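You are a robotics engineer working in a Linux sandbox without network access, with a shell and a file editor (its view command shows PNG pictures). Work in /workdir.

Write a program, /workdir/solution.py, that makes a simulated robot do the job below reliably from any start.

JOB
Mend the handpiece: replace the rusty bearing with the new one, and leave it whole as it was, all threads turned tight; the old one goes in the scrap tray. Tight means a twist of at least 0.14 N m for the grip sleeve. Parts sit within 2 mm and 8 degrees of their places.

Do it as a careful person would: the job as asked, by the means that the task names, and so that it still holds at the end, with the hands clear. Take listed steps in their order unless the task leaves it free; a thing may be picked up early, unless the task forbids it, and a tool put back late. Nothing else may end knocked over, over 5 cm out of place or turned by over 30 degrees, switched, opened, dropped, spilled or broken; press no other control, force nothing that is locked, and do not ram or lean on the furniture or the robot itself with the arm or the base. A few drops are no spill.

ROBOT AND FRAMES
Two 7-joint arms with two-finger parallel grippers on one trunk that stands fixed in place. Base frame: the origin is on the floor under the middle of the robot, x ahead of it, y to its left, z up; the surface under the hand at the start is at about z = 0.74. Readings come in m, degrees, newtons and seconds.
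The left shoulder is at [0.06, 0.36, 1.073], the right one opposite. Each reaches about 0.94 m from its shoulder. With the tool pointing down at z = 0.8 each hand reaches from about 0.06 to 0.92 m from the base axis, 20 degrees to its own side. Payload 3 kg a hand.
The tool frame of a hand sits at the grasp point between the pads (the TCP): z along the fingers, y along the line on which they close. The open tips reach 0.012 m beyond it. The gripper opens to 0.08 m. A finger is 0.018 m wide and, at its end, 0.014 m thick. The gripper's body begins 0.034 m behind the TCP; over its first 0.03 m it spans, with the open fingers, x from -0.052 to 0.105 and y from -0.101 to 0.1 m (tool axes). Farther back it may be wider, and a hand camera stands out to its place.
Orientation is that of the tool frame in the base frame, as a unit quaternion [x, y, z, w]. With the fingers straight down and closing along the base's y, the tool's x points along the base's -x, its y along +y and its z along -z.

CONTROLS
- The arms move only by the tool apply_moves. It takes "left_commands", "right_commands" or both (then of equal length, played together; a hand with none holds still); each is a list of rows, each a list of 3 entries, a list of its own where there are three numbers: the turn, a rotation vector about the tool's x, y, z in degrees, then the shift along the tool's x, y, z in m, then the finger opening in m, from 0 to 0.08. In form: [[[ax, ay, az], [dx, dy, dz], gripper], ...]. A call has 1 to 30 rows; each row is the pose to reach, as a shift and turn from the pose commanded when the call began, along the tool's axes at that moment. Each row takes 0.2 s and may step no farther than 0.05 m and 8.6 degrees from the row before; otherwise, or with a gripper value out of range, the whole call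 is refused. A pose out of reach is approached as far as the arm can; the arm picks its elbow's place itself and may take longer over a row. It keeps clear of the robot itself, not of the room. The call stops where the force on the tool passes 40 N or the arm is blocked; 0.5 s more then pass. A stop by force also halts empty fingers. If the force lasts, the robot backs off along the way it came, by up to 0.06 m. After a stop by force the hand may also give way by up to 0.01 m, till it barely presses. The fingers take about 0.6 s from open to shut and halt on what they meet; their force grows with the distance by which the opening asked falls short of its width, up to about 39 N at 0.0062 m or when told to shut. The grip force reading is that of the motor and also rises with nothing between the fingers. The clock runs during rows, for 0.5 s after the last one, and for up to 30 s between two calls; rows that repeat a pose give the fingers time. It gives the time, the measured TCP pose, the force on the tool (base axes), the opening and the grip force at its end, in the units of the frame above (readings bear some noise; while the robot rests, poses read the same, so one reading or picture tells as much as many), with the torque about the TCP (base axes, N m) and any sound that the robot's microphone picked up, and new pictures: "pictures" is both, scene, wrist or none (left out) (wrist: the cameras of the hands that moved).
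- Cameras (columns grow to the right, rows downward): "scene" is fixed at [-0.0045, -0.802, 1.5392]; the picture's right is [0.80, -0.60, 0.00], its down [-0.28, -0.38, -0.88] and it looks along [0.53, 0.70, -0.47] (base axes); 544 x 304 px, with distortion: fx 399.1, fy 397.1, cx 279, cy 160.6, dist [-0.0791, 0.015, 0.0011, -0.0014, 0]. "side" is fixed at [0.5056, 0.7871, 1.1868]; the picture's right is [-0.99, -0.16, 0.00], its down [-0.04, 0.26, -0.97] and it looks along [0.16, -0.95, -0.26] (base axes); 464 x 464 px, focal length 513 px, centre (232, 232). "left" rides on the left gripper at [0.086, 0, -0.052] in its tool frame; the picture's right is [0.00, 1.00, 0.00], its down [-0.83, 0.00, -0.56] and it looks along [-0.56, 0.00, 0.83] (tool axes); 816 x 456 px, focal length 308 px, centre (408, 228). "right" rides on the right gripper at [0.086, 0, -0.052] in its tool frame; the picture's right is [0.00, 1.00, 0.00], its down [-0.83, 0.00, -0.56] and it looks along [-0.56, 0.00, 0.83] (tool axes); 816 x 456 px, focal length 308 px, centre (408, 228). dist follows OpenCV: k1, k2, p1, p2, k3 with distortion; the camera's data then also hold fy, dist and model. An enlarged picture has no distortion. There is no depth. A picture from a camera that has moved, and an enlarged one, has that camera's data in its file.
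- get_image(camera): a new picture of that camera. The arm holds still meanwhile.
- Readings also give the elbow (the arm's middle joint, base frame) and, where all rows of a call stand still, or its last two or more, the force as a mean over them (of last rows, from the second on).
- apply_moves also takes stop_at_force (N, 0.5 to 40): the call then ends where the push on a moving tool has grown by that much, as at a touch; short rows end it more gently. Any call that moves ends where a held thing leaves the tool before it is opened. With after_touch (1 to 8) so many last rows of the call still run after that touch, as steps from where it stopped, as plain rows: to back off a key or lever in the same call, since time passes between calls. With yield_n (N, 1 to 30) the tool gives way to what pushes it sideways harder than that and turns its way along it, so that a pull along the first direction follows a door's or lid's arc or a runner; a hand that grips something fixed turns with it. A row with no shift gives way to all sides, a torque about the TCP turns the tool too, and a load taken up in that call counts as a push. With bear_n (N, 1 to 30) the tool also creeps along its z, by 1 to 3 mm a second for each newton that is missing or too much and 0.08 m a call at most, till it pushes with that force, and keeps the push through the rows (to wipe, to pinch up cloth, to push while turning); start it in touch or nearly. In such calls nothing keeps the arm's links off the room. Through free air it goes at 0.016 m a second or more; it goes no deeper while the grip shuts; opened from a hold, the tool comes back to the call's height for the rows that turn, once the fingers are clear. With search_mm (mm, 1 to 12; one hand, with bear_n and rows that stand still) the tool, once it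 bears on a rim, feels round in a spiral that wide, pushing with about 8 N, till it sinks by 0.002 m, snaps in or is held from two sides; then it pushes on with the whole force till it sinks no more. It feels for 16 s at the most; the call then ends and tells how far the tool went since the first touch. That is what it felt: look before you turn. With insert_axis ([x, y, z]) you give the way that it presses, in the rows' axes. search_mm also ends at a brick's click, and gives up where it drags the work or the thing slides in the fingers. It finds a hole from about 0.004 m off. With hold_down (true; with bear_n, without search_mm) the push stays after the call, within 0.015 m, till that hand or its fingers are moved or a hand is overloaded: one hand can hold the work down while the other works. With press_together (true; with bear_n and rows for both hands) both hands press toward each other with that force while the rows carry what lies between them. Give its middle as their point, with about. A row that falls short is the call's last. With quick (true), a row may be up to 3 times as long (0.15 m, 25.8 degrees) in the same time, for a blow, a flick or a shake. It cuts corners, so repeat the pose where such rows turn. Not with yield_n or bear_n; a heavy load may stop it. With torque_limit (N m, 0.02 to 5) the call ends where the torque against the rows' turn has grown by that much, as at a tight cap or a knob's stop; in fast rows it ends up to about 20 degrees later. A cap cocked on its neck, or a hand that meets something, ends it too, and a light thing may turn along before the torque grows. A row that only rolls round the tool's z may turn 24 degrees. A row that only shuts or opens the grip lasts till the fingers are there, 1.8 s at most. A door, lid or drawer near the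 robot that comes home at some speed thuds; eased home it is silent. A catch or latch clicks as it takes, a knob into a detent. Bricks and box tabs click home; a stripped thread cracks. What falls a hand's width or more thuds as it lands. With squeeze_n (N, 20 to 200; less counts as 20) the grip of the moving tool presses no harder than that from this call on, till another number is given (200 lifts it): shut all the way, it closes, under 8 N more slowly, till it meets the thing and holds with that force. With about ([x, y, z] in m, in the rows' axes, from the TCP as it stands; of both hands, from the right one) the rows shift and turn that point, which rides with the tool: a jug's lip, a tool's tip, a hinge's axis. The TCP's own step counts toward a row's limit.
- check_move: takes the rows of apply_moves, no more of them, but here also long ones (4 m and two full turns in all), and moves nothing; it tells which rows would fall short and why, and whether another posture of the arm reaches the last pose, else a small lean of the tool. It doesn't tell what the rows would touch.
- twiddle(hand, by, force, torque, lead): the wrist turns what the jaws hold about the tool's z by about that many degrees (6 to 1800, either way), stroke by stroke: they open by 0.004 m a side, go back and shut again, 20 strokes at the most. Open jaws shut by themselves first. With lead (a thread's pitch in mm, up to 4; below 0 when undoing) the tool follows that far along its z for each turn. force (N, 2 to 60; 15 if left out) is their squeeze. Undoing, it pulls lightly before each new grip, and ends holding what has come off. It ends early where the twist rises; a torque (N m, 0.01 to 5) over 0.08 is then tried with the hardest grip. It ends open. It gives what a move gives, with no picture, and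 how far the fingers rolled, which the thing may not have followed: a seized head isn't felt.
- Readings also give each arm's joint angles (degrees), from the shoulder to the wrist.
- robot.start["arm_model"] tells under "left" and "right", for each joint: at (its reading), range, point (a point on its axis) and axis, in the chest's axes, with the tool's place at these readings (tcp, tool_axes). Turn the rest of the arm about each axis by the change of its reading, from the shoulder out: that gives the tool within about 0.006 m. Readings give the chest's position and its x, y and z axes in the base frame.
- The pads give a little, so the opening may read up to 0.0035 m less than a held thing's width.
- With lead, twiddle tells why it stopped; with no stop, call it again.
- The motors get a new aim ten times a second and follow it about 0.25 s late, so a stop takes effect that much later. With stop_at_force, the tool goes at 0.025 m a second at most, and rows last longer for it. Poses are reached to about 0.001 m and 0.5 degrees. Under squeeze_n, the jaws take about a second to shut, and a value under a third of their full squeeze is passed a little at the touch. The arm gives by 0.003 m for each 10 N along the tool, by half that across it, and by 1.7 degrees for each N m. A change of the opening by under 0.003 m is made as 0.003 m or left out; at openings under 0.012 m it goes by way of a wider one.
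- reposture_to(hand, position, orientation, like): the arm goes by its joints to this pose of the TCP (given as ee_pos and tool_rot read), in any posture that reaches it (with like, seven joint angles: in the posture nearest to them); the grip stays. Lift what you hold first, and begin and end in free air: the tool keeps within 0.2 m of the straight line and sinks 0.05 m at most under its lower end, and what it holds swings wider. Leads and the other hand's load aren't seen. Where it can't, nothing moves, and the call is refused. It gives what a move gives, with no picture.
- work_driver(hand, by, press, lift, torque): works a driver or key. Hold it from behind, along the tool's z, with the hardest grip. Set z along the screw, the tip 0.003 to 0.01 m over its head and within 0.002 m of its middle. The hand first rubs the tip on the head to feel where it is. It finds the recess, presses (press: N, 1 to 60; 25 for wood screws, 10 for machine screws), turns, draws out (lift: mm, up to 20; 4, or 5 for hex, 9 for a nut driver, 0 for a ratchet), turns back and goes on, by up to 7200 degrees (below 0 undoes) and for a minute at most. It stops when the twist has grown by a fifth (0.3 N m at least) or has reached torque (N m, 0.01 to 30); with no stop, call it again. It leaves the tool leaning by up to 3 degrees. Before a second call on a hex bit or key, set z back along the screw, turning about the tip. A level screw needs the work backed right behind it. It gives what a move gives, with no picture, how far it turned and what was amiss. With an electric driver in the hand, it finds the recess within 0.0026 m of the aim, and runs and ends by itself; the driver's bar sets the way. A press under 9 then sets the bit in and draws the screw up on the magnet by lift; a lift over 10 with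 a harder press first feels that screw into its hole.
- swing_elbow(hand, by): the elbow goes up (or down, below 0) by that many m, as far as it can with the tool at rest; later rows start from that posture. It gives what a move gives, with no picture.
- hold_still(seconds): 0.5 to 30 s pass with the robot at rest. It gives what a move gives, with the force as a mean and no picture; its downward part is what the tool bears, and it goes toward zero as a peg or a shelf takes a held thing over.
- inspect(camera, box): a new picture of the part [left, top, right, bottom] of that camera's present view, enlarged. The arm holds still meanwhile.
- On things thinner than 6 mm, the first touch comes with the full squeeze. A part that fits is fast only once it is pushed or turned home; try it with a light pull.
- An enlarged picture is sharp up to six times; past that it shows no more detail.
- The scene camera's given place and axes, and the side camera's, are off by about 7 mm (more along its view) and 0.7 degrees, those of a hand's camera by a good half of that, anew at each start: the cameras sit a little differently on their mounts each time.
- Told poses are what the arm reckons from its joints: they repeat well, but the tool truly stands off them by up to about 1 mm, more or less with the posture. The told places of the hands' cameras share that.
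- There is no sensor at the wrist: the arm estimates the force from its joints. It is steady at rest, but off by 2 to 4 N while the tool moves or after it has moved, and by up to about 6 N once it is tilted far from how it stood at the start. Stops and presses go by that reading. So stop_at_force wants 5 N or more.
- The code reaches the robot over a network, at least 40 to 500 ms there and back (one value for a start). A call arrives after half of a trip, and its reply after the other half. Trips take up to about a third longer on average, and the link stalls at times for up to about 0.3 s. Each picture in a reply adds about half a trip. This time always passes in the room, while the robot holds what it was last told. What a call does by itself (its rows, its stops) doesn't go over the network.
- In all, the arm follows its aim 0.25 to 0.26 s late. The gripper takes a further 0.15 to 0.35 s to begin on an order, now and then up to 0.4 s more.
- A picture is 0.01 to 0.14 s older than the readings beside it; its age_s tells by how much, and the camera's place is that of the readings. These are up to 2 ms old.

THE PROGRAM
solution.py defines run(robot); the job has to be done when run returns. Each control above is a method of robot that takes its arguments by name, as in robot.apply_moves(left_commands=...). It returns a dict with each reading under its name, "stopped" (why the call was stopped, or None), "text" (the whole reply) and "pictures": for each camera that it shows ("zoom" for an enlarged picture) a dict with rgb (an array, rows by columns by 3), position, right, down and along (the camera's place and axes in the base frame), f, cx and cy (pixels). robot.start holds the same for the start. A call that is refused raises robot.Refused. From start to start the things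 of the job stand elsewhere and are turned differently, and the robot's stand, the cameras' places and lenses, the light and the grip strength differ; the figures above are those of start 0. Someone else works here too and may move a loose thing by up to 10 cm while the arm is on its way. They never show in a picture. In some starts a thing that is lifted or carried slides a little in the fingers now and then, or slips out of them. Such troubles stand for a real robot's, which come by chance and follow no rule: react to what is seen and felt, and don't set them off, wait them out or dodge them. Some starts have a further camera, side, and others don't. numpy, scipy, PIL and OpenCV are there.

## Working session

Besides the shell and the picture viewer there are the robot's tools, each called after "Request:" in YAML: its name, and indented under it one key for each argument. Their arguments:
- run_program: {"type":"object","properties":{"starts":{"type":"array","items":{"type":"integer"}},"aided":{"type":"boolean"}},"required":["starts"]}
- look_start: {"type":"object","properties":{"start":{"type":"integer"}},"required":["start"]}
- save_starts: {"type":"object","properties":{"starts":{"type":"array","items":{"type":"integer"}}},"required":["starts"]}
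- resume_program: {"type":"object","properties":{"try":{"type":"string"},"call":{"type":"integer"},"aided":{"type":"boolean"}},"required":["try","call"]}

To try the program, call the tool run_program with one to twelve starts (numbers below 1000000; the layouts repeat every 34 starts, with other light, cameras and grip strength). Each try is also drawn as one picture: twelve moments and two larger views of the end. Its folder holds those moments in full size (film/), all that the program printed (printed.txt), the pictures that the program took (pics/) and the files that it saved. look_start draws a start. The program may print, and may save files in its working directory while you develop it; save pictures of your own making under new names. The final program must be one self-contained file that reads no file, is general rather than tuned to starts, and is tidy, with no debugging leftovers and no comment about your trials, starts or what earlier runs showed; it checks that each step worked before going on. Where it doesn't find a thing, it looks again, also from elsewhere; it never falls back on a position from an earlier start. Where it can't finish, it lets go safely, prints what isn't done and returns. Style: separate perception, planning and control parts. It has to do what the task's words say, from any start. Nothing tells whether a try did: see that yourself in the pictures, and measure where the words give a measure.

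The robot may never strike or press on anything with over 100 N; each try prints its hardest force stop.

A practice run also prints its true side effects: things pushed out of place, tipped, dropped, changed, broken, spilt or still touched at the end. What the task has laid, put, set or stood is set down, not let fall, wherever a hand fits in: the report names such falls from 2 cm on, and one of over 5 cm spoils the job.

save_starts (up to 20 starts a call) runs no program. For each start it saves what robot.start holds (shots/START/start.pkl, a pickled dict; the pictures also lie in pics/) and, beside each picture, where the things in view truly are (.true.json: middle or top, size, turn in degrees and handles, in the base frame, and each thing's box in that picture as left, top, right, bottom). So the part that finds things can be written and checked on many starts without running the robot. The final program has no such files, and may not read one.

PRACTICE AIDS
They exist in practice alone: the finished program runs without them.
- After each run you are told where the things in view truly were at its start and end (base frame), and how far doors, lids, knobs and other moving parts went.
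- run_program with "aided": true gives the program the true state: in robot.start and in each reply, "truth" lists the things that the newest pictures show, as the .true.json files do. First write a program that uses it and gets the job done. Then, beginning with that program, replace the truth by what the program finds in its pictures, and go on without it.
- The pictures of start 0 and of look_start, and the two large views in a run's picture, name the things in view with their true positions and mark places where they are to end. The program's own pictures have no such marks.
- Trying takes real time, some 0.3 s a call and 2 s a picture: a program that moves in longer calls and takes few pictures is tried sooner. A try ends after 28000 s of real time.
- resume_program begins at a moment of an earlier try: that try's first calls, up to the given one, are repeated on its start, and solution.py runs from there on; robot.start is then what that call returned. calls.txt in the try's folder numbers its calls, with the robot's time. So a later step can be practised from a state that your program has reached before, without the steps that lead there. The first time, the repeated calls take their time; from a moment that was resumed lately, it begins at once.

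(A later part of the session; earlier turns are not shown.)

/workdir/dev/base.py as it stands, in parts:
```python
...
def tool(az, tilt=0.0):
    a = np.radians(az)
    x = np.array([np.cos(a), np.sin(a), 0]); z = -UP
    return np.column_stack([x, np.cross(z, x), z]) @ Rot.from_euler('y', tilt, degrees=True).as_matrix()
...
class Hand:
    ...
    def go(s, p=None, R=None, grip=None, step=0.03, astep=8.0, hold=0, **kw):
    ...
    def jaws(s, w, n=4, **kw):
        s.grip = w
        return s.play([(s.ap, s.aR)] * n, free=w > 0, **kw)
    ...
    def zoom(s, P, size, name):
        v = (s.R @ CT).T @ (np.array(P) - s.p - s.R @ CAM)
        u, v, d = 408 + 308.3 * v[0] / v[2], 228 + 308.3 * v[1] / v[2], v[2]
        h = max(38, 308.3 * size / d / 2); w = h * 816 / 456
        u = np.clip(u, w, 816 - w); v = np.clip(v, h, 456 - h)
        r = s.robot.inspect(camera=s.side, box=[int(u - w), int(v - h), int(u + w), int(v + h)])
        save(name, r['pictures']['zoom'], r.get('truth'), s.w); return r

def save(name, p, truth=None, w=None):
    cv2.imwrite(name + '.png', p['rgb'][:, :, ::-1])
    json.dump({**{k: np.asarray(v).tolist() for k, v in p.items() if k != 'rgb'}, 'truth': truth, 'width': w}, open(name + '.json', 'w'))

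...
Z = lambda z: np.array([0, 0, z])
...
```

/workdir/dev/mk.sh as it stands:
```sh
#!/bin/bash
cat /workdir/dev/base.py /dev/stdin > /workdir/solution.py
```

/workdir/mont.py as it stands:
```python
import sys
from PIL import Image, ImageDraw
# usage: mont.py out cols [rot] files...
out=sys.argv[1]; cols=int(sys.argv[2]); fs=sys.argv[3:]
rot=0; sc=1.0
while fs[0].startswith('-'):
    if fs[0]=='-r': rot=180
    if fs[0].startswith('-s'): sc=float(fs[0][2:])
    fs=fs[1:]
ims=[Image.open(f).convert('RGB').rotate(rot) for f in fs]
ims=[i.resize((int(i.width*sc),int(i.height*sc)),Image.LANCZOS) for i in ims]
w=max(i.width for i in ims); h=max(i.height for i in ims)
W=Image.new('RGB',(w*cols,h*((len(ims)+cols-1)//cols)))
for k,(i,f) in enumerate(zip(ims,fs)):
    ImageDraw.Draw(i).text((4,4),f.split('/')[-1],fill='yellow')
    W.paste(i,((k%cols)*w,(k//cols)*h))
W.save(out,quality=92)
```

View /workdir/v/a.jpg

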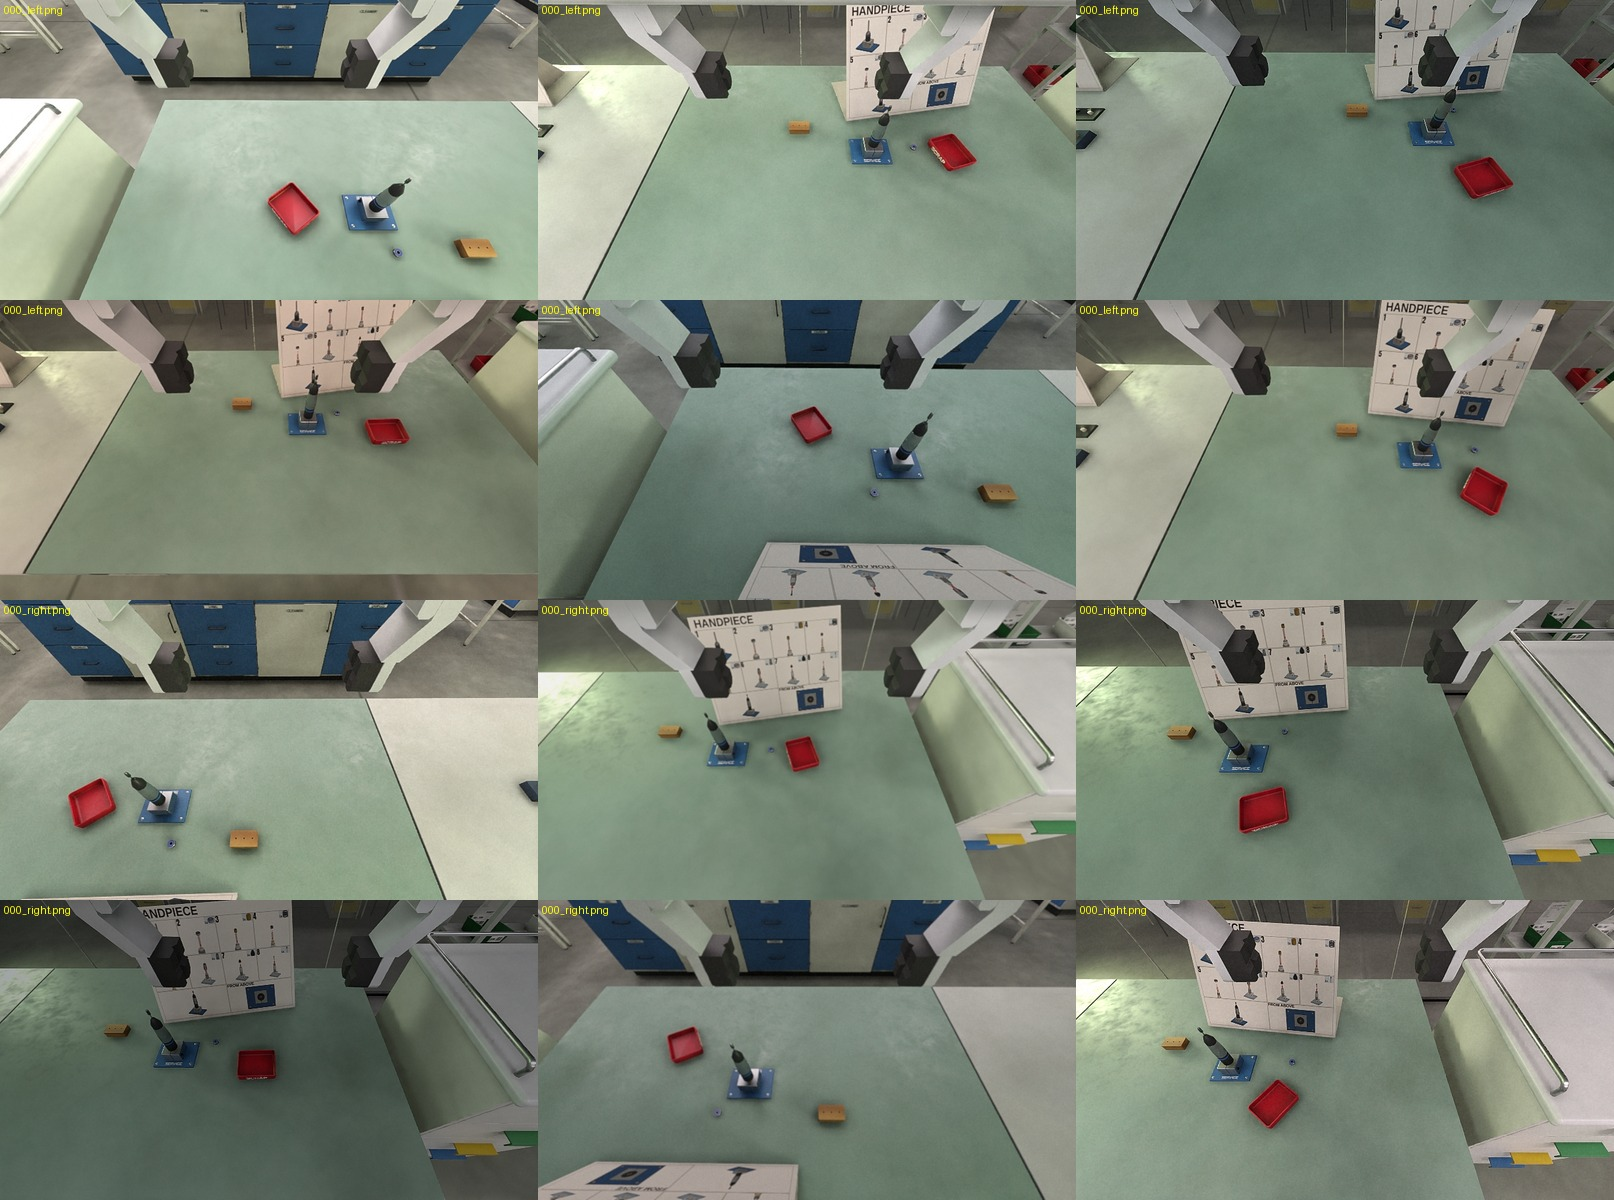

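```bash
cd /workdir && python3 - <<'E'
import pickle,numpy as np,cv2
from scipy.spatial.transform import Rotation as Rot
ims=[]
for i in range(34):
    s=pickle.load(open(f'shots/{i}/start.pkl','rb'))
    if 'side' not in s['pictures']: continue
    p=s['pictures']['side']; R=Rot.from_quat(s['left_tool_rot']).as_matrix(); t=np.array(s['left_ee_pos'])
    X,Zt=np.meshgrid(np.arange(-0.15,0.25,0.0005),np.arange(-0.33,0.03,0.0005))
    P=t+X[...,None]*R[:,0]+Zt[...,None]*R[:,2]-p['position']
    u=p['cx']+p['f']*(P@p['right'])/(P@p['along']); v=p['cy']+p['f']*(P@p['down'])/(P@p['along'])
    ok=((u>0)&(u<464)&(v>0)&(v<464)).mean()
    d=(t-p['position']); d/=np.linalg.norm(d)
    im=cv2.remap(p['rgb'],u.astype('f4'),v.astype('f4'),cv2.INTER_CUBIC)[:,:,::-1].copy()
    for x in np.arange(-0.15,0.25,0.05):
        c=int((x+0.15)/0.0005); cv2.line(im,(c,0),(c,720),(0,255,255),1); cv2.putText(im,'%d'%round(x*1000),(c+2,710),0,0.5,(0,255,255))
    for z in np.arange(-0.3,0.03,0.05):
        c=int((z+0.33)/0.0005); cv2.line(im,(0,c),(800,c),(0,255,255),1); cv2.putText(im,'%d'%round(z*1000),(2,c-2),0,0.5,(0,255,255))
    ims.append((ok+3*abs(d[1]),i,ok,d,im))
ims.sort(key=lambda a:-a[0]); print([(a[1],round(a[2],2),a[3].round(2)) for a in ims[:4]])
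cv2.imwrite('v/a.jpg',np.hstack([a[4] for a in ims[:2]]))
E
```

```text
[(24, np.float64(0.59), array([ 0.14,  0.99, -0.03])), (3, np.float64(0.46), array([0.05, 1.  , 0.02])), (13, np.float64(0.45), array([0.17, 0.98, 0.03])), (12, np.float64(0.47), array([ 0.19,  0.96, -0.18]))]
```

View /workdir/v/a.jpg

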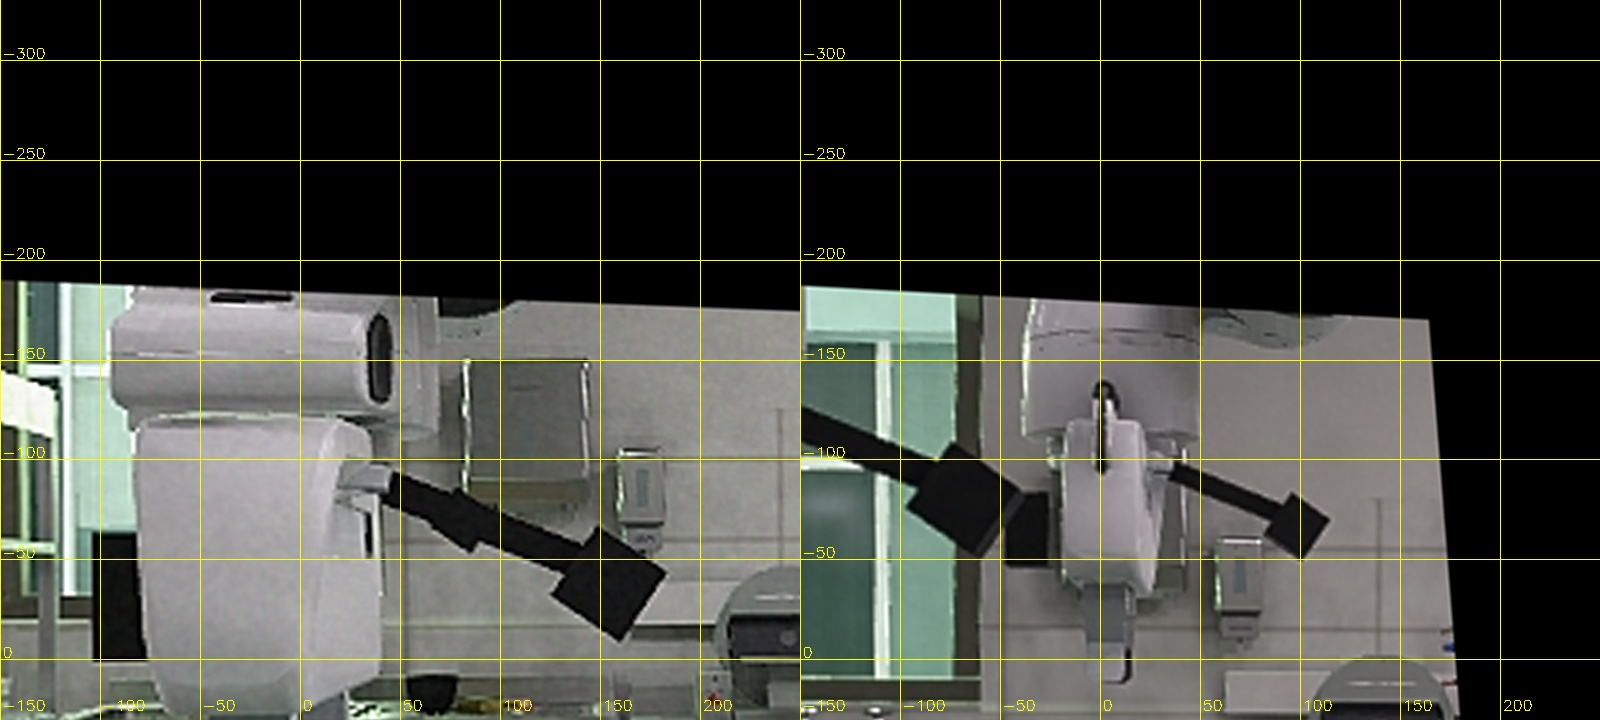

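```bash
cd /workdir && dev/mk.sh <<'E'
def run(robot):
    T = {t['name']: np.array(t['centre']) * [1, 1, 0] for t in robot.start['truth'] if 'centre' in t}
    H = T['grip sleeve']; side = 'left' if H[1] > -0.03 else 'right'; sg = 1 if side == 'left' else -1
    L, O = Hand(robot, side), Hand(robot, 'right' if sg > 0 else 'left')
    O.go([0.35, -sg * 0.45, 1.2])
    S = np.array([0.06, sg * 0.36, 0]); d = (H - S) / np.linalg.norm(H - S); rad = np.degrees(np.arctan2(d[1], d[0]))
    def shot(n):
        r = robot.get_image(camera=side); save(n, r['pictures'][side], r.get('truth'), L.w)
    st = S + d * min(0.68, np.linalg.norm(H - S)) + Z(1.12)
    for k, rel in enumerate([90, 0, -90, -180]):
        L.go(st, tool(rad + 180 + sg * rel)); shot('survey%d' % k)
    for z, rels in ((0.94, (-180, -110, -40, 30, 100)), (0.99, (100, 0, -100))):
        for rel in rels:
            L.go(H + Z(z), tool(rad + 180 + sg * rel)); L.zoom(H + Z(0.882), 0.075, 'cal_%d_%d' % (z * 100, rel))
    L.go(R=tool(rad + 180))
    for w in (0.08, 0.04, 0.016):
        L.jaws(w); L.zoom(L.p, w * 0.55 + 0.025, 'fing_%d' % (w * 1000))
    L.jaws(0.03)
    for n, P, z in (('block', H + sg * np.array([0.08, 0.2, 0]), 0.76), ('bearing', T['bearing'], 0.745)):
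        d = (P - S) / np.linalg.norm(P - S); R = tool(np.degrees(np.arctan2(d[1], d[0])) + 180, -15)
        L.go(P - 0.04 * d + Z(0.99), R); L.zoom(P + Z(z), 0.1, n + '_far')
E
```

```text
(no output)
```

Request:
run_program:
  starts: [0,1,8,22,16]
  aided: true

```text
start 0: the program ran to its end; ended at 56 s after 37 calls; force stops 0; side effects: none; picture: runs/026_start0/film.png
truly, at the start (base frame, m): bearing middle [0.598, -0.032, 0.743], turned -76.0 degrees; grip sleeve middle [0.69, 0.07, 0.842], turned -90.0 degrees; nose cone middle [0.69, 0.07, 0.877], turned -90.0 degrees; grinding bur middle [0.69, 0.07, 0.892], turned -90.0 degrees; scrap tray top [0.715, -0.128, 0.744], turned 78.0 degrees; scrap tray middle [0.715, -0.128, 0.751], turned 78.0 degrees
truly, at the end (base frame, m): bearing middle [0.598, -0.032, 0.743], turned -76.0 degrees; grip sleeve middle [0.69, 0.07, 0.842], turned -90.0 degrees; nose cone middle [0.69, 0.07, 0.877], turned -90.0 degrees; grinding bur middle [0.69, 0.07, 0.892], turned -90.0 degrees; scrap tray top [0.715, -0.128, 0.744], turned 78.0 degrees; scrap tray middle [0.715, -0.128, 0.751], turned 78.0 degrees; leaflet middle [0.937, 0.03, 0.873], turned -98.0 degrees; bur block middle [0.77, 0.27, 0.75], turned -90.0 degrees

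start 1: the program ran to its end; ended at 50 s after 37 calls; force stops 0; side effects: none; picture: runs/026_start1/film.png
truly, at the start (base frame, m): bearing middle [0.572, -0.107, 0.743], turned 26.0 degrees; grip sleeve middle [0.66, -0.07, 0.842], turned 90.0 degrees; nose cone middle [0.66, -0.07, 0.877], turned 90.0 degrees; grinding bur middle [0.66, -0.07, 0.892], turned 90.0 degrees; scrap tray top [0.667, 0.11, 0.744], turned -142.0 degrees; scrap tray middle [0.667, 0.11, 0.751], turned -142.0 degrees; bur block middle [0.58, -0.27, 0.75], turned 90.0 degrees
truly, at the end (base frame, m): bearing middle [0.572, -0.107, 0.743], turned 26.0 degrees; grip sleeve middle [0.66, -0.07, 0.842], turned 90.0 degrees; nose cone middle [0.66, -0.07, 0.877], turned 90.0 degrees; grinding bur middle [0.66, -0.07, 0.892], turned 90.0 degrees; scrap tray top [0.667, 0.11, 0.744], turned -142.0 degrees; leaflet middle [0.382, -0.055, 0.873], turned 91.0 degrees; bur block middle [0.58, -0.27, 0.75], turned 90.0 degrees; scrap tray middle [0.667, 0.11, 0.751], turned -142.0 degrees

start 8: the program ran to its end; ended at 70 s after 37 calls; force stops 0; side effects: none; picture: runs/026_start8/film.png
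truly, at the start (base frame, m): bearing middle [0.88, 0.079, 0.743], turned -103.0 degrees; grip sleeve middle [0.79, 0.17, 0.842], turned -90.0 degrees; nose cone middle [0.79, 0.17, 0.877], turned -90.0 degrees; grinding bur middle [0.79, 0.17, 0.892], turned -90.0 degrees; scrap tray top [0.651, 0.085, 0.744], turned -74.0 degrees; scrap tray middle [0.651, 0.085, 0.751], turned -74.0 degrees
truly, at the end (base frame, m): bearing middle [0.88, 0.079, 0.743], turned -103.0 degrees; grip sleeve middle [0.79, 0.17, 0.842], turned -90.0 degrees; nose cone middle [0.79, 0.17, 0.877], turned -90.0 degrees; grinding bur middle [0.79, 0.17, 0.892], turned -90.0 degrees; scrap tray top [0.651, 0.085, 0.744], turned -74.0 degrees; leaflet middle [1.041, 0.113, 0.873], turned -84.0 degrees; scrap tray middle [0.651, 0.085, 0.751], turned -74.0 degrees; bur block middle [0.87, 0.37, 0.75], turned -90.0 degrees

start 22: the program ran to its end; ended at 58 s after 37 calls; force stops 0; side effects: none; picture: runs/026_start22/film.png
truly, at the start (base frame, m): bearing middle [0.833, 0.068, 0.743], turned -171.0 degrees; grip sleeve middle [0.79, 0.17, 0.842], turned -90.0 degrees; nose cone middle [0.79, 0.17, 0.877], turned -90.0 degrees; grinding bur middle [0.79, 0.17, 0.892], turned -90.0 degrees; scrap tray top [0.753, -0.056, 0.744], turned -88.0 degrees
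truly, at the end (base frame, m): bearing middle [0.833, 0.068, 0.743], turned -171.0 degrees; grip sleeve middle [0.79, 0.17, 0.842], turned -90.0 degrees; nose cone middle [0.79, 0.17, 0.877], turned -90.0 degrees; grinding bur middle [0.79, 0.17, 0.892], turned -90.0 degrees; scrap tray top [0.753, -0.056, 0.744], turned -88.0 degrees; scrap tray middle [0.753, -0.056, 0.751], turned -88.0 degrees; leaflet middle [1.036, 0.05, 0.873], turned -80.0 degrees; bur block middle [0.87, 0.37, 0.75], turned -90.0 degrees

start 16: the program ran to its end; ended at 52 s after 37 calls; force stops 0; side effects: none; picture: runs/026_start16/film.png
truly, at the start (base frame, m): bearing middle [0.802, 0.06, 0.743], turned 31.0 degrees; grip sleeve middle [0.69, 0.07, 0.842], turned -90.0 degrees; nose cone middle [0.69, 0.07, 0.877], turned -90.0 degrees; grinding bur middle [0.69, 0.07, 0.892], turned -90.0 degrees; scrap tray top [0.727, -0.107, 0.744], turned -97.0 degrees; scrap tray middle [0.727, -0.107, 0.751], turned -97.0 degrees
truly, at the end (base frame, m): bearing middle [0.802, 0.06, 0.743], turned 31.0 degrees; grip sleeve middle [0.69, 0.07, 0.842], turned -90.0 degrees; nose cone middle [0.69, 0.07, 0.877], turned -90.0 degrees; grinding bur middle [0.69, 0.07, 0.892], turned -90.0 degrees; scrap tray top [0.727, -0.107, 0.744], turned -97.0 degrees; leaflet middle [0.961, 0.062, 0.873], turned -83.0 degrees; scrap tray middle [0.727, -0.107, 0.751], turned -97.0 degrees; bur block middle [0.77, 0.27, 0.75], turned -90.0 degrees
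```

```bash
cd /workdir && python3 mont.py v/a.jpg 4 -r -s0.5 runs/026_start{1,22}/survey?.png runs/026_start{1,8}/cal_9{4_-110,4_30,9_0}.png runs/026_start{1,8}/fing_{16,80}.png runs/026_start{1,8,22}/{block,bearing}_far.png
```

```text
(no output)
```

View /workdir/v/a.jpg

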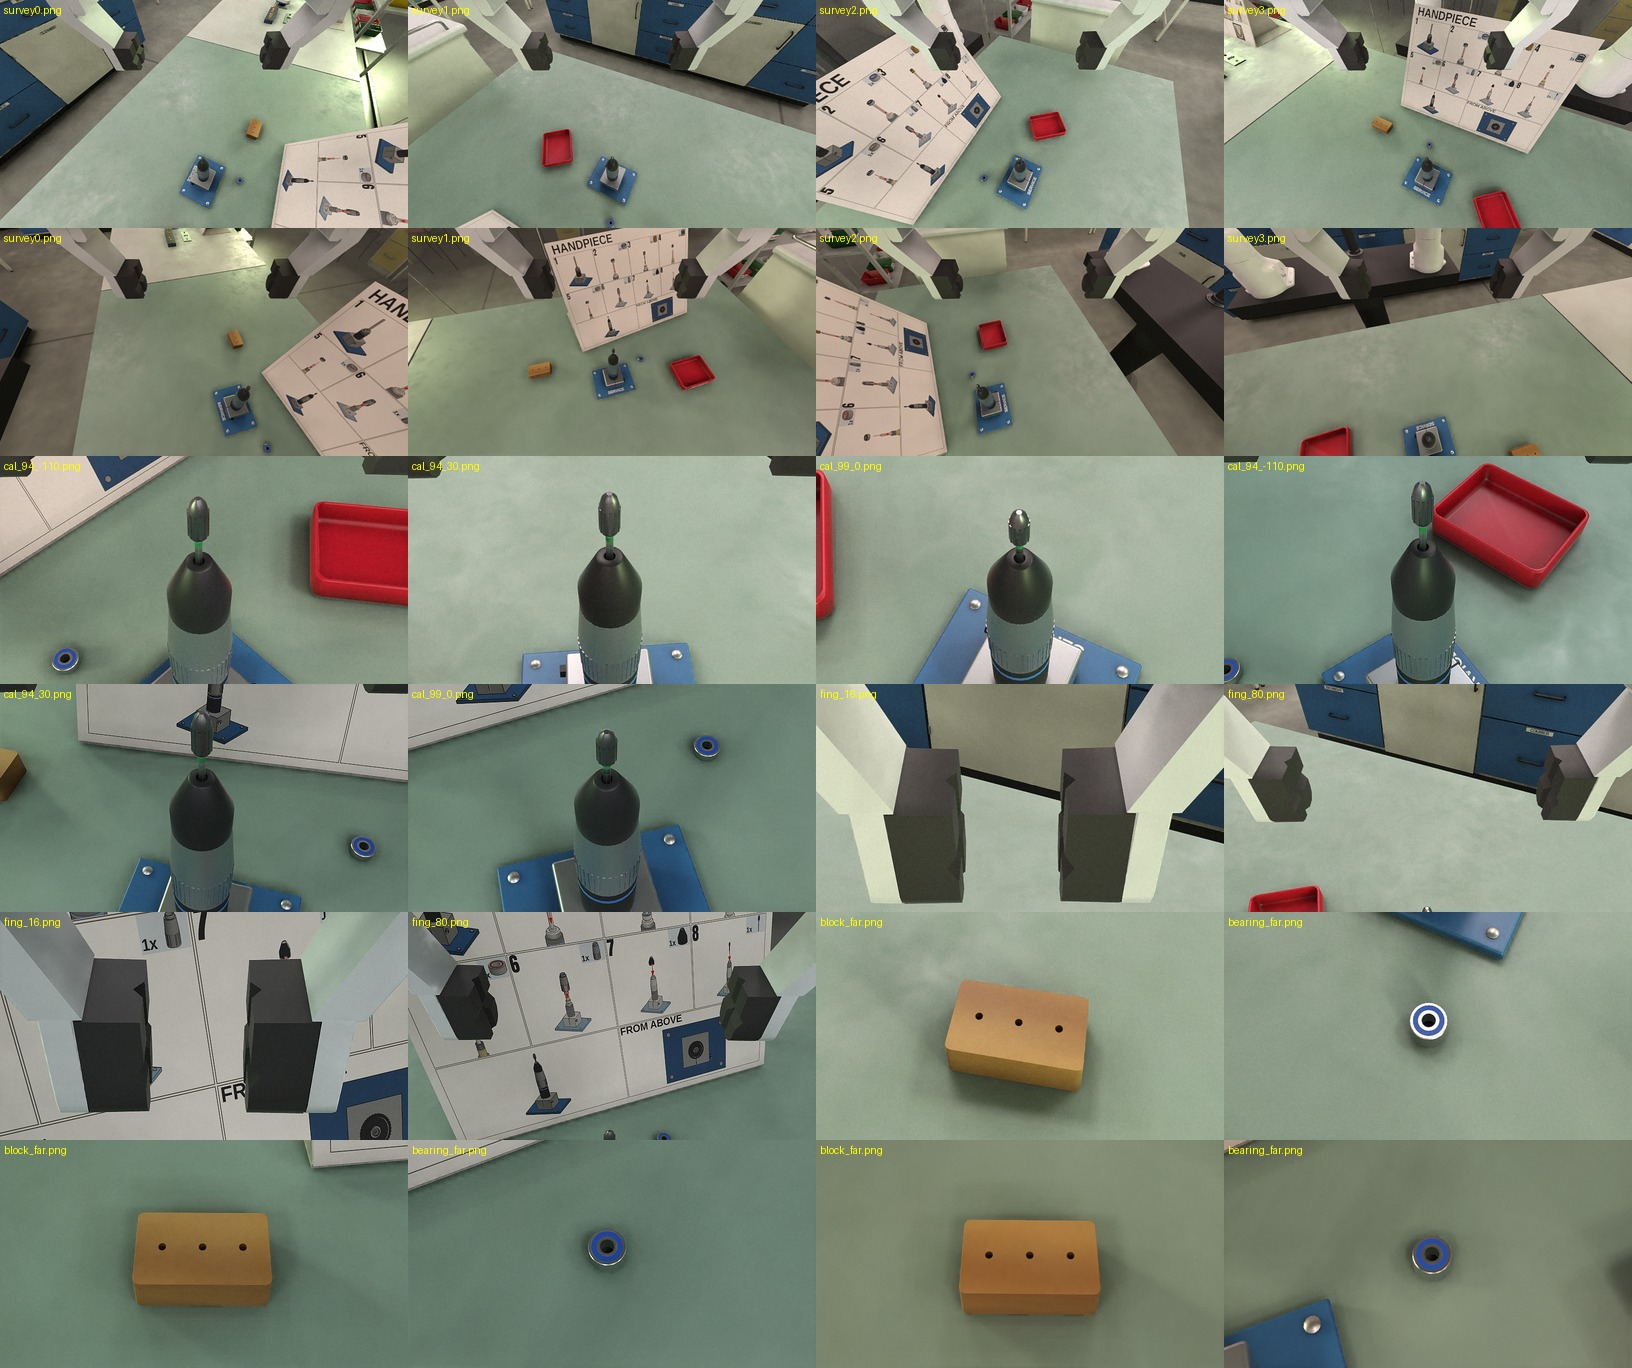

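```bash
mkdir -p /workdir/dev/src && cd /workdir/dev && cat > src/00_head.py <<'E'
"""Replace the rusty bearing of a handpiece and leave the handpiece whole.

The file has five parts: geometry and the shapes of the things, perception, planning, control,
and the job itself.  Lengths are in metres and angles in degrees unless a name says otherwise.
"""
from dataclasses import dataclass, field
from functools import cached_property

import cv2
import numpy as np
from scipy import ndimage
from scipy.spatial.transform import Rotation

# ======================================================================================
# Geometry
# ======================================================================================

MM = 0.001
UP = np.array([0.0, 0.0, 1.0])
TABLE_Z = 0.74


def unit(v):
    v = np.asarray(v, float)
    return v / np.maximum(np.linalg.norm(v, axis=-1, keepdims=True), 1e-12)


def norm(v):
    return float(np.linalg.norm(v))


def turned(vector):
    """Rotation matrix of a rotation vector."""
    return Rotation.from_rotvec(vector, degrees=True).as_matrix()


def turn_of(matrix):
    """Rotation vector of a rotation matrix."""
    return Rotation.from_matrix(matrix).as_rotvec(degrees=True)


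def angle_between(a, b):
    return float(np.degrees(np.arccos(np.clip(unit(a) @ unit(b), -1, 1))))


def aligning(a, b):
    """The smallest rotation that takes the direction a to the direction b."""
    pivot = np.cross(a, b)
    if norm(pivot) < 1e-9:
        pivot = np.cross(a, [0.3, 0.5, 0.8])
    return turned(unit(pivot) * angle_between(a, b))


def at_height(point, z):
    return np.array([point[0], point[1], z], float)


def heading(vector):
    return float(np.degrees(np.arctan2(vector[1], vector[0])))


def towards(angle):
    return np.array([np.cos(np.radians(angle)), np.sin(np.radians(angle)), 0.0])


def wrapped(angle):
    return (angle + 180.0) % 360.0 - 180.0


def lattice(*axes):
    """All combinations of the given coordinates, one point a row."""
    return np.stack(np.meshgrid(*axes, indexing='ij'), -1).reshape(-1, len(axes)).astype(float)


def span(reach, step):
    """Values from -reach to reach, zero among them."""
    count = int(round(reach / step))
    return np.arange(-count, count + 1) * step


@dataclass(frozen=True)
class Pose:
    p: np.ndarray
    R: np.ndarray = field(default_factory=lambda: np.eye(3))

    @property
    def axis(self):
        return self.R[:, 2]

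    def place(self, points):
        return np.asarray(points, float) @ self.R.T + self.p

    def local(self, points):
        return (np.asarray(points, float) - self.p) @ self.R

    def inverse(self):
        return Pose(-self.p @ self.R, self.R.T)

    def __matmul__(self, other):
        return Pose(self.place(other.p), self.R @ other.R)

    def shifted(self, vector):
        return Pose(self.p + vector, self.R)

    def raised(self, height):
        return self.shifted(height * UP)

    def at_height(self, z):
        return Pose(at_height(self.p, z), self.R)

    def swung(self, rotation, pivot):
        return Pose(pivot + rotation @ (self.p - pivot), rotation @ self.R)
E
cat > src/20_fit.py <<'E'


# ======================================================================================
# Perception: fitting shapes to the edges in a picture
# ======================================================================================

class View:
    """A picture, the pose of its camera, and the outlines of what stands in front of the scene."""

    def __init__(self, picture, mount_error=Pose(np.zeros(3))):
        self.rgb = np.asarray(picture['rgb'], np.float32)
        axes = np.column_stack([picture['right'], picture['down'], picture['along']])
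        self.told = Pose(np.asarray(picture['position'], float), Rotation.from_matrix(axes).as_matrix())
        self.camera = self.told @ mount_error
        self.f = float(picture['f'])
        self.centre = np.array([picture['cx'], picture['cy']], float) - 0.5
        self.blind = np.zeros(self.rgb.shape[:2], np.uint8)

    def project(self, points):
        local = self.camera.local(points)
        return self.centre + self.f * local[..., :2] / np.maximum(local[..., 2:], 1e-3)

    def on_level(self, pixels, z):
        """Where the rays through the pixels meet a horizontal plane."""
        slopes = (np.asarray(pixels, float) - self.centre) / self.f
        rays = np.concatenate([slopes, np.ones_like(slopes[..., :1])], -1) @ self.camera.R.T
        return self.camera.p + rays * (z - self.camera.p[2]) / np.minimum(rays[..., 2:], -1e-3)

    def pixels_per_metre(self, point):
        return self.f / max(self.camera.local(point)[2], 0.02)

    def cover(self, corners):
        """Mark the outline of a convex body as hiding what lies behind it."""
        hull = cv2.convexHull(np.clip(self.project(corners), -9999, 9999).astype(np.int32))
        cv2.fillConvexPoly(self.blind, hull, 1)

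    def shows(self, pixels, border=3):
        height, width = self.blind.shape
        u, v = np.moveaxis(np.rint(pixels).astype(int), -1, 0)
        inside = (u >= border) & (u < width - border) & (v >= border) & (v < height - border)
        return inside & (self.blind[v.clip(0, height - 1), u.clip(0, width - 1)] == 0)

    @cached_property
    def smooth(self):
        return cv2.GaussianBlur(self.rgb, (0, 0), 0.8)

    def colours(self, points):
        pixels = self.project(points)
        return sample(self.smooth, pixels[self.shows(pixels)][None])[0] if self.shows(pixels).any() else np.zeros((0, 3))

    @cached_property
    def edges(self):
        """Edge strength and doubled edge angle as a vector field, and the grain of the picture."""
        image = cv2.GaussianBlur(self.rgb, (0, 0), 1.3)
        gu, gv = (cv2.Sobel(image, cv2.CV_32F, *order, scale=1 / 8) for order in ((1, 0), (0, 1)))
        vectors = np.dstack([(gu * gu - gv * gv).sum(2), 2 * (gu * gv).sum(2)])
        power = np.linalg.norm(vectors, axis=2)
        strength = np.sqrt(power)
        grain = max(float(np.percentile(strength, 40)), 0.25)
        ridge = np.clip(strength - cv2.GaussianBlur(strength, (0, 0), 2.5) * 0.8, 0, None)
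        vectors *= (ridge / (ridge + 2.5 * grain) / (power + 1e-6) * (self.blind == 0))[..., None]
        return vectors.astype(np.float32), grain


def sample(image, pixels):
    """Interpolated values of an image at a two-dimensional array of pixels."""
    return cv2.remap(image, np.asarray(pixels, np.float32), None, cv2.INTER_LINEAR, borderMode=cv2.BORDER_CONSTANT)


def projected_outline(shape, pose, view):
    """Points on the visible edges of a shape, their pixels, and the edge normals in the picture."""
    points, tangents = shape.outline(pose.local(view.camera.p))
    points, tangents = pose.place(points), tangents @ pose.R.T
    pixels = view.project(points)
    along = unit(view.project(points + 1e-4 * tangents) - pixels)
    return points, pixels, np.column_stack([-along[:, 1], along[:, 0]])


def search_shape(shape, view, pose, offsets, step, keep=3):
    """The shifts of a pose, out of a lattice of the given step, where its edges match best."""
    points, _, normals = projected_outline(shape, pose, view)
    thinned = slice(None, None, max(1, len(points) // 140))
    points, normals = points[thinned], normals[thinned]
    wanted = np.column_stack([normals[:, 0] ** 2 - normals[:, 1] ** 2, 2 * normals[:, 0] * normals[:, 1]])
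    blur = max(0.45 * step * view.pixels_per_metre(pose.p), 0.6)
    vectors = cv2.GaussianBlur(view.edges[0], (0, 0), blur)
    scores = np.concatenate([(sample(vectors, view.project(points + chunk[:, None])) * wanted).sum(2).mean(1)
                             for chunk in np.array_split(offsets, 1 + len(offsets) // 4000)])
    best = []
    while len(best) < keep and np.isfinite(scores.max()):
        offset = offsets[scores.argmax()]
        best.append(pose.shifted(offset))
        scores[np.linalg.norm(offsets - offset, axis=1) < 3.1 * step] = -np.inf
    return best


def match_edges(view, pixels, normals, reach):
    """For each point: how far along its normal the likeliest edge lies, and how distinct it is."""
    steps = span(reach + 1.5, 0.5)
    lines = pixels[:, None] + steps[:, None] * normals[:, None]
    along = np.column_stack([normals[:, 1], -normals[:, 0]])[:, None]
    profile = sum(sample(view.smooth, lines + shift * along) for shift in (-1.5, 0, 1.5)) / 3
    slope = np.linalg.norm(profile[:, 3:] - profile[:, :-3], axis=2) / 1.5
    steps = (steps[3:] + steps[:-3]) / 2
    peaks = (slope[:, 1:-1] > slope[:, :-2]) & (slope[:, 1:-1] >= slope[:, 2:])
    distinct = np.clip(slope[:, 1:-1] - 1.5 * view.edges[1], 0, None)
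    distinct = distinct / (distinct + 3 * view.edges[1]) * peaks
    best = (distinct * np.exp(-0.5 * (steps[1:-1] / (0.8 * reach)) ** 2)).argmax(1)
    rows = np.arange(len(pixels))
    before, peak, after = (slope[rows, best + k] for k in range(3))
    fraction = np.clip(0.5 * (before - after) / np.minimum(before - 2 * peak + after, -1e-6), -0.5, 0.5)
    return steps[best + 1] + 0.5 * fraction, distinct[rows, best]


@dataclass
class Fit:
    pose: Pose
    support: float      # share of the shape's visible edges that the pictures bear out
    seen: float         # share of the shape's edges that lie in the pictures


def refine_shape(shape, views, pose, shift_sd, turn_sd, basis=np.eye(3), reach=6.0):
    """Slide a shape onto the edges.  The spreads, along the basis, say how freely it may move."""
    spread = np.maximum(np.concatenate([shift_sd, np.radians(turn_sd)]), 1e-7)
    moved, support, seen = np.zeros(6), 0.0, 0.0
    for radius in [max(reach * share, 1.5) for share in (1, 0.8, 0.6, 0.45, 0.3, 0.3, 0.25)]:
        pivot = pose.place(shape.middle)
        slopes, gaps, weights, total = [], [], [], 0
        for view in views:
            points, pixels, normals = projected_outline(shape, pose, view)
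            total += len(points)
            shown = view.shows(pixels)
            if not shown.any():
                continue
            points, pixels, normals = points[shown], pixels[shown], normals[shown]
            gap, weight = match_edges(view, pixels, normals, radius)
            motions = [axis + 0 * points for axis in basis.T] + [np.cross(axis, points - pivot) for axis in basis.T]
            slopes.append(np.column_stack([((view.project(points + 1e-5 * motion) - pixels) * normals).sum(1) / 1e-5
                                           for motion in motions]))
            gaps.append(gap)
            weights.append(weight)
        if sum(map(len, gaps)) < 12:
            return Fit(pose, 0.0, 0.0)
        slope, gap, weight = np.vstack(slopes) * spread, np.concatenate(gaps), np.concatenate(weights)
        step = np.zeros(6)
        for _ in range(4):
            trust = 0.25 * weight / (1 + ((gap - slope @ step) / (0.4 * radius)) ** 2) ** 2
            step = np.linalg.solve(slope.T @ (slope * trust[:, None]) + np.eye(6), slope.T @ (trust * gap) - moved)
        moved += step
        support = float(np.mean(np.minimum(1.6 * weight, 1) * np.exp(-0.5 * (gap - slope @ step) ** 2)))
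        seen = len(gap) / total
        step = step * spread
        pose = pose.swung(turned(np.degrees(basis @ step[3:])), pivot).shifted(basis @ step[:3])
    return Fit(pose, support, seen)


def locate_shape(shape, view, guesses, offsets, step, shift_sd, turn_sd=(0, 0, 0), basis=np.eye(3), keep=3):
    """Search round each guess, refine the best matches, and return the best fit."""
    fits = []
    for guess in guesses:
        reach = float(np.clip(1.2 * step * view.pixels_per_metre(guess.p), 3, 14))
        fits += [refine_shape(shape, [view], pose, shift_sd, turn_sd, basis, reach)
                 for pose in search_shape(shape, view, guess, offsets, step, keep)]
    return max(fits, key=lambda fit: fit.support * min(1.0, 0.5 + fit.seen))
E
cat > src/10_shapes.py <<'E'


# ======================================================================================
# Shapes
# ======================================================================================

class TurnedShape:
    """A body of revolution about its z axis.

    The section lists (radius, height) in mm, up the outside and down the bore.  `rings` are
    the circles that show as edges; `flanks` index the section's sides that give an outline.
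    """
    CELL = 0.1 * MM

    def __init__(self, section, rings, flanks):
        self.section = np.array(section, float) * MM
        self.rings = np.array(rings, float) * MM
        self.flanks = flanks
        self.radius, self.length = self.section.max(0)
        self.middle = UP * self.length / 2
        solid = np.zeros((int(self.length / self.CELL) + 6, int(self.radius / self.CELL) + 6), np.uint8)
        cv2.fillPoly(solid, [np.rint(self.section / self.CELL).astype(np.int32) + (0, 2)], 1)
        self.solid = cv2.erode(solid, np.ones((5, 5), np.uint8)) > 0

    def contains(self, points):
        column = (np.hypot(points[..., 0], points[..., 1]) / self.CELL + 0.5).astype(int)
        row = (points[..., 2] / self.CELL + 2.5).astype(int)
        return self.solid[row.clip(0, self.solid.shape[0] - 1), column.clip(0, self.solid.shape[1] - 1)]

    def outline(self, eye):
        """Points and tangents of the edges that can be seen from a place."""
        spacing = float(np.clip(self.radius / 9, 0.45 * MM, 1.2 * MM))
        points, tangents = [], []
        for radius, height in self.rings:
            angles = np.linspace(0, 2 * np.pi, max(12, int(2 * np.pi * radius / spacing)), endpoint=False)
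            cos, sin = np.cos(angles), np.sin(angles)
            points.append(np.column_stack([radius * cos, radius * sin, height + 0 * cos]))
            tangents.append(np.column_stack([-sin, cos, 0 * cos]))
        for index in self.flanks:
            (r0, h0), (r1, h1) = self.section[index:index + 2]
            cosine = (r0 + (r1 - r0) / (h1 - h0) * (eye[2] - h0)) / max(np.hypot(eye[0], eye[1]), 1e-6)
            if abs(cosine) < 0.97:
                count = max(2, int((h1 - h0) / spacing))
                shares = (np.arange(count)[:, None] + 0.5) / count
                for sign in (-1, 1):
                    outward = towards(heading(eye) + sign * np.degrees(np.arccos(cosine)))
                    low, high = r0 * outward + h0 * UP, r1 * outward + h1 * UP
                    points.append(low + shares * (high - low))
                    tangents.append(np.tile(unit(high - low), (count, 1)))
        points, tangents = np.vstack(points), np.vstack(tangents)
        depths = np.arange(0.6 * MM, min(self.length + 2 * self.radius, 5 * self.radius), 0.7 * MM)
        hidden = self.contains(points[:, None] + depths[:, None] * unit(eye - points)[:, None]).any(1)
        return points[~hidden], tangents[~hidden]


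class WireShape:
    """A shape given by straight edges (pairs of points) that are always in sight."""

    def __init__(self, segments, spacing):
        points, tangents = [], []
        for start, end in np.asarray(segments, float):
            count = max(1, int(norm(end - start) / spacing))
            points.append(start + (np.arange(count)[:, None] + 0.5) / count * (end - start))
            tangents.append(np.tile(unit(end - start), (count, 1)))
        self.points, self.tangents = np.vstack(points), np.vstack(tangents)
        self.middle = self.points.mean(0)

    def outline(self, eye):
        return self.points, self.tangents
E
cat > lib.py <<'E'
import glob, json, pickle, os
_d = os.path.dirname(os.path.abspath(__file__))
exec(compile(''.join(open(f).read() for f in sorted(glob.glob(_d + '/src/*.py'))), 'sol', 'exec'))
np.set_printoptions(precision=3, suppress=True, linewidth=170)
def load(name):
    j = json.load(open(name + '.json')); j['rgb'] = cv2.imread(name + '.png')[:, :, ::-1]; return j
def tru(j, name):
    for t in j.get('truth') or []:
        if t['name'].startswith(name) and 'centre' in t: return t
def overlay(view, items, label='', gamma=0.7, up=1):
    im = ((view.rgb / 255) ** gamma * 255).astype(np.uint8)[:, :, ::-1].copy()
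    if up != 1: im = cv2.resize(im, None, fx=up, fy=up, interpolation=cv2.INTER_CUBIC)
    for shape, pose in items:
        _, px, _ = projected_outline(shape, pose, view)
        for (u, v), ok in zip((px + 0.5) * up - 0.5, view.shows(px)):
            if abs(u) < 5000 and abs(v) < 5000: cv2.circle(im, (int(round(u * 16)), int(round(v * 16))), 16, (0, 255, 255) if ok else (255, 0, 255), -1, cv2.LINE_AA, 4)
    im = im[::-1, ::-1].copy(); cv2.putText(im, label, (5, 18), 0, 0.6, (0, 0, 255), 2); return im
def sheet(ims, cols, out='/workdir/v/a.jpg', scale=1.0, crop=None):
    if crop: ims = [i[:, i.shape[1] // 2 - crop // 2:i.shape[1] // 2 + crop // 2] for i in ims]
    ims = ims + [ims[0] * 0] * (-len(ims) % cols)
    im = np.vstack([np.hstack(ims[i:i + cols]) for i in range(0, len(ims), cols)])
    cv2.imwrite(out, cv2.resize(im, None, fx=scale, fy=scale, interpolation=cv2.INTER_AREA), [1, 90])
E
cat > cal1.py <<'E'
from lib import *
cone = TurnedShape([(11.5,0),(11.5,11),(4.6,26),(3.6,27),(1.9,27),(1.9,22),(4,20),(9,6),(9,0)], [(11.5,0),(1.9,27),(4.3,26.5)], [0,1])
ims=[]
for n in ['cal_94_-110','cal_94_30','cal_99_0']:
    v=View(load('../runs/026_start16/'+n))
    f=locate_shape(cone,v,[Pose(np.array([0.69,0.07,0.863]))],lattice(span(.008,.0005),span(.008,.0005),[0]),.0005,(.003,.003,.003))
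    print(f.pose.p*1e3,f.support,v.edges[1]); ims.append(overlay(v,[(cone,f.pose)],up=2)[100:800,560:1072])
sheet(ims,3)
E
python3 cal1.py
```

```text
[689.709  71.022 864.743] 0.8537631800177211 0.45041945576667786
[690.106  68.598 864.107] 0.7819966866848936 0.4309217929840088
[689.319  68.863 864.004] 0.8111076825723197 0.44989287853240967
```

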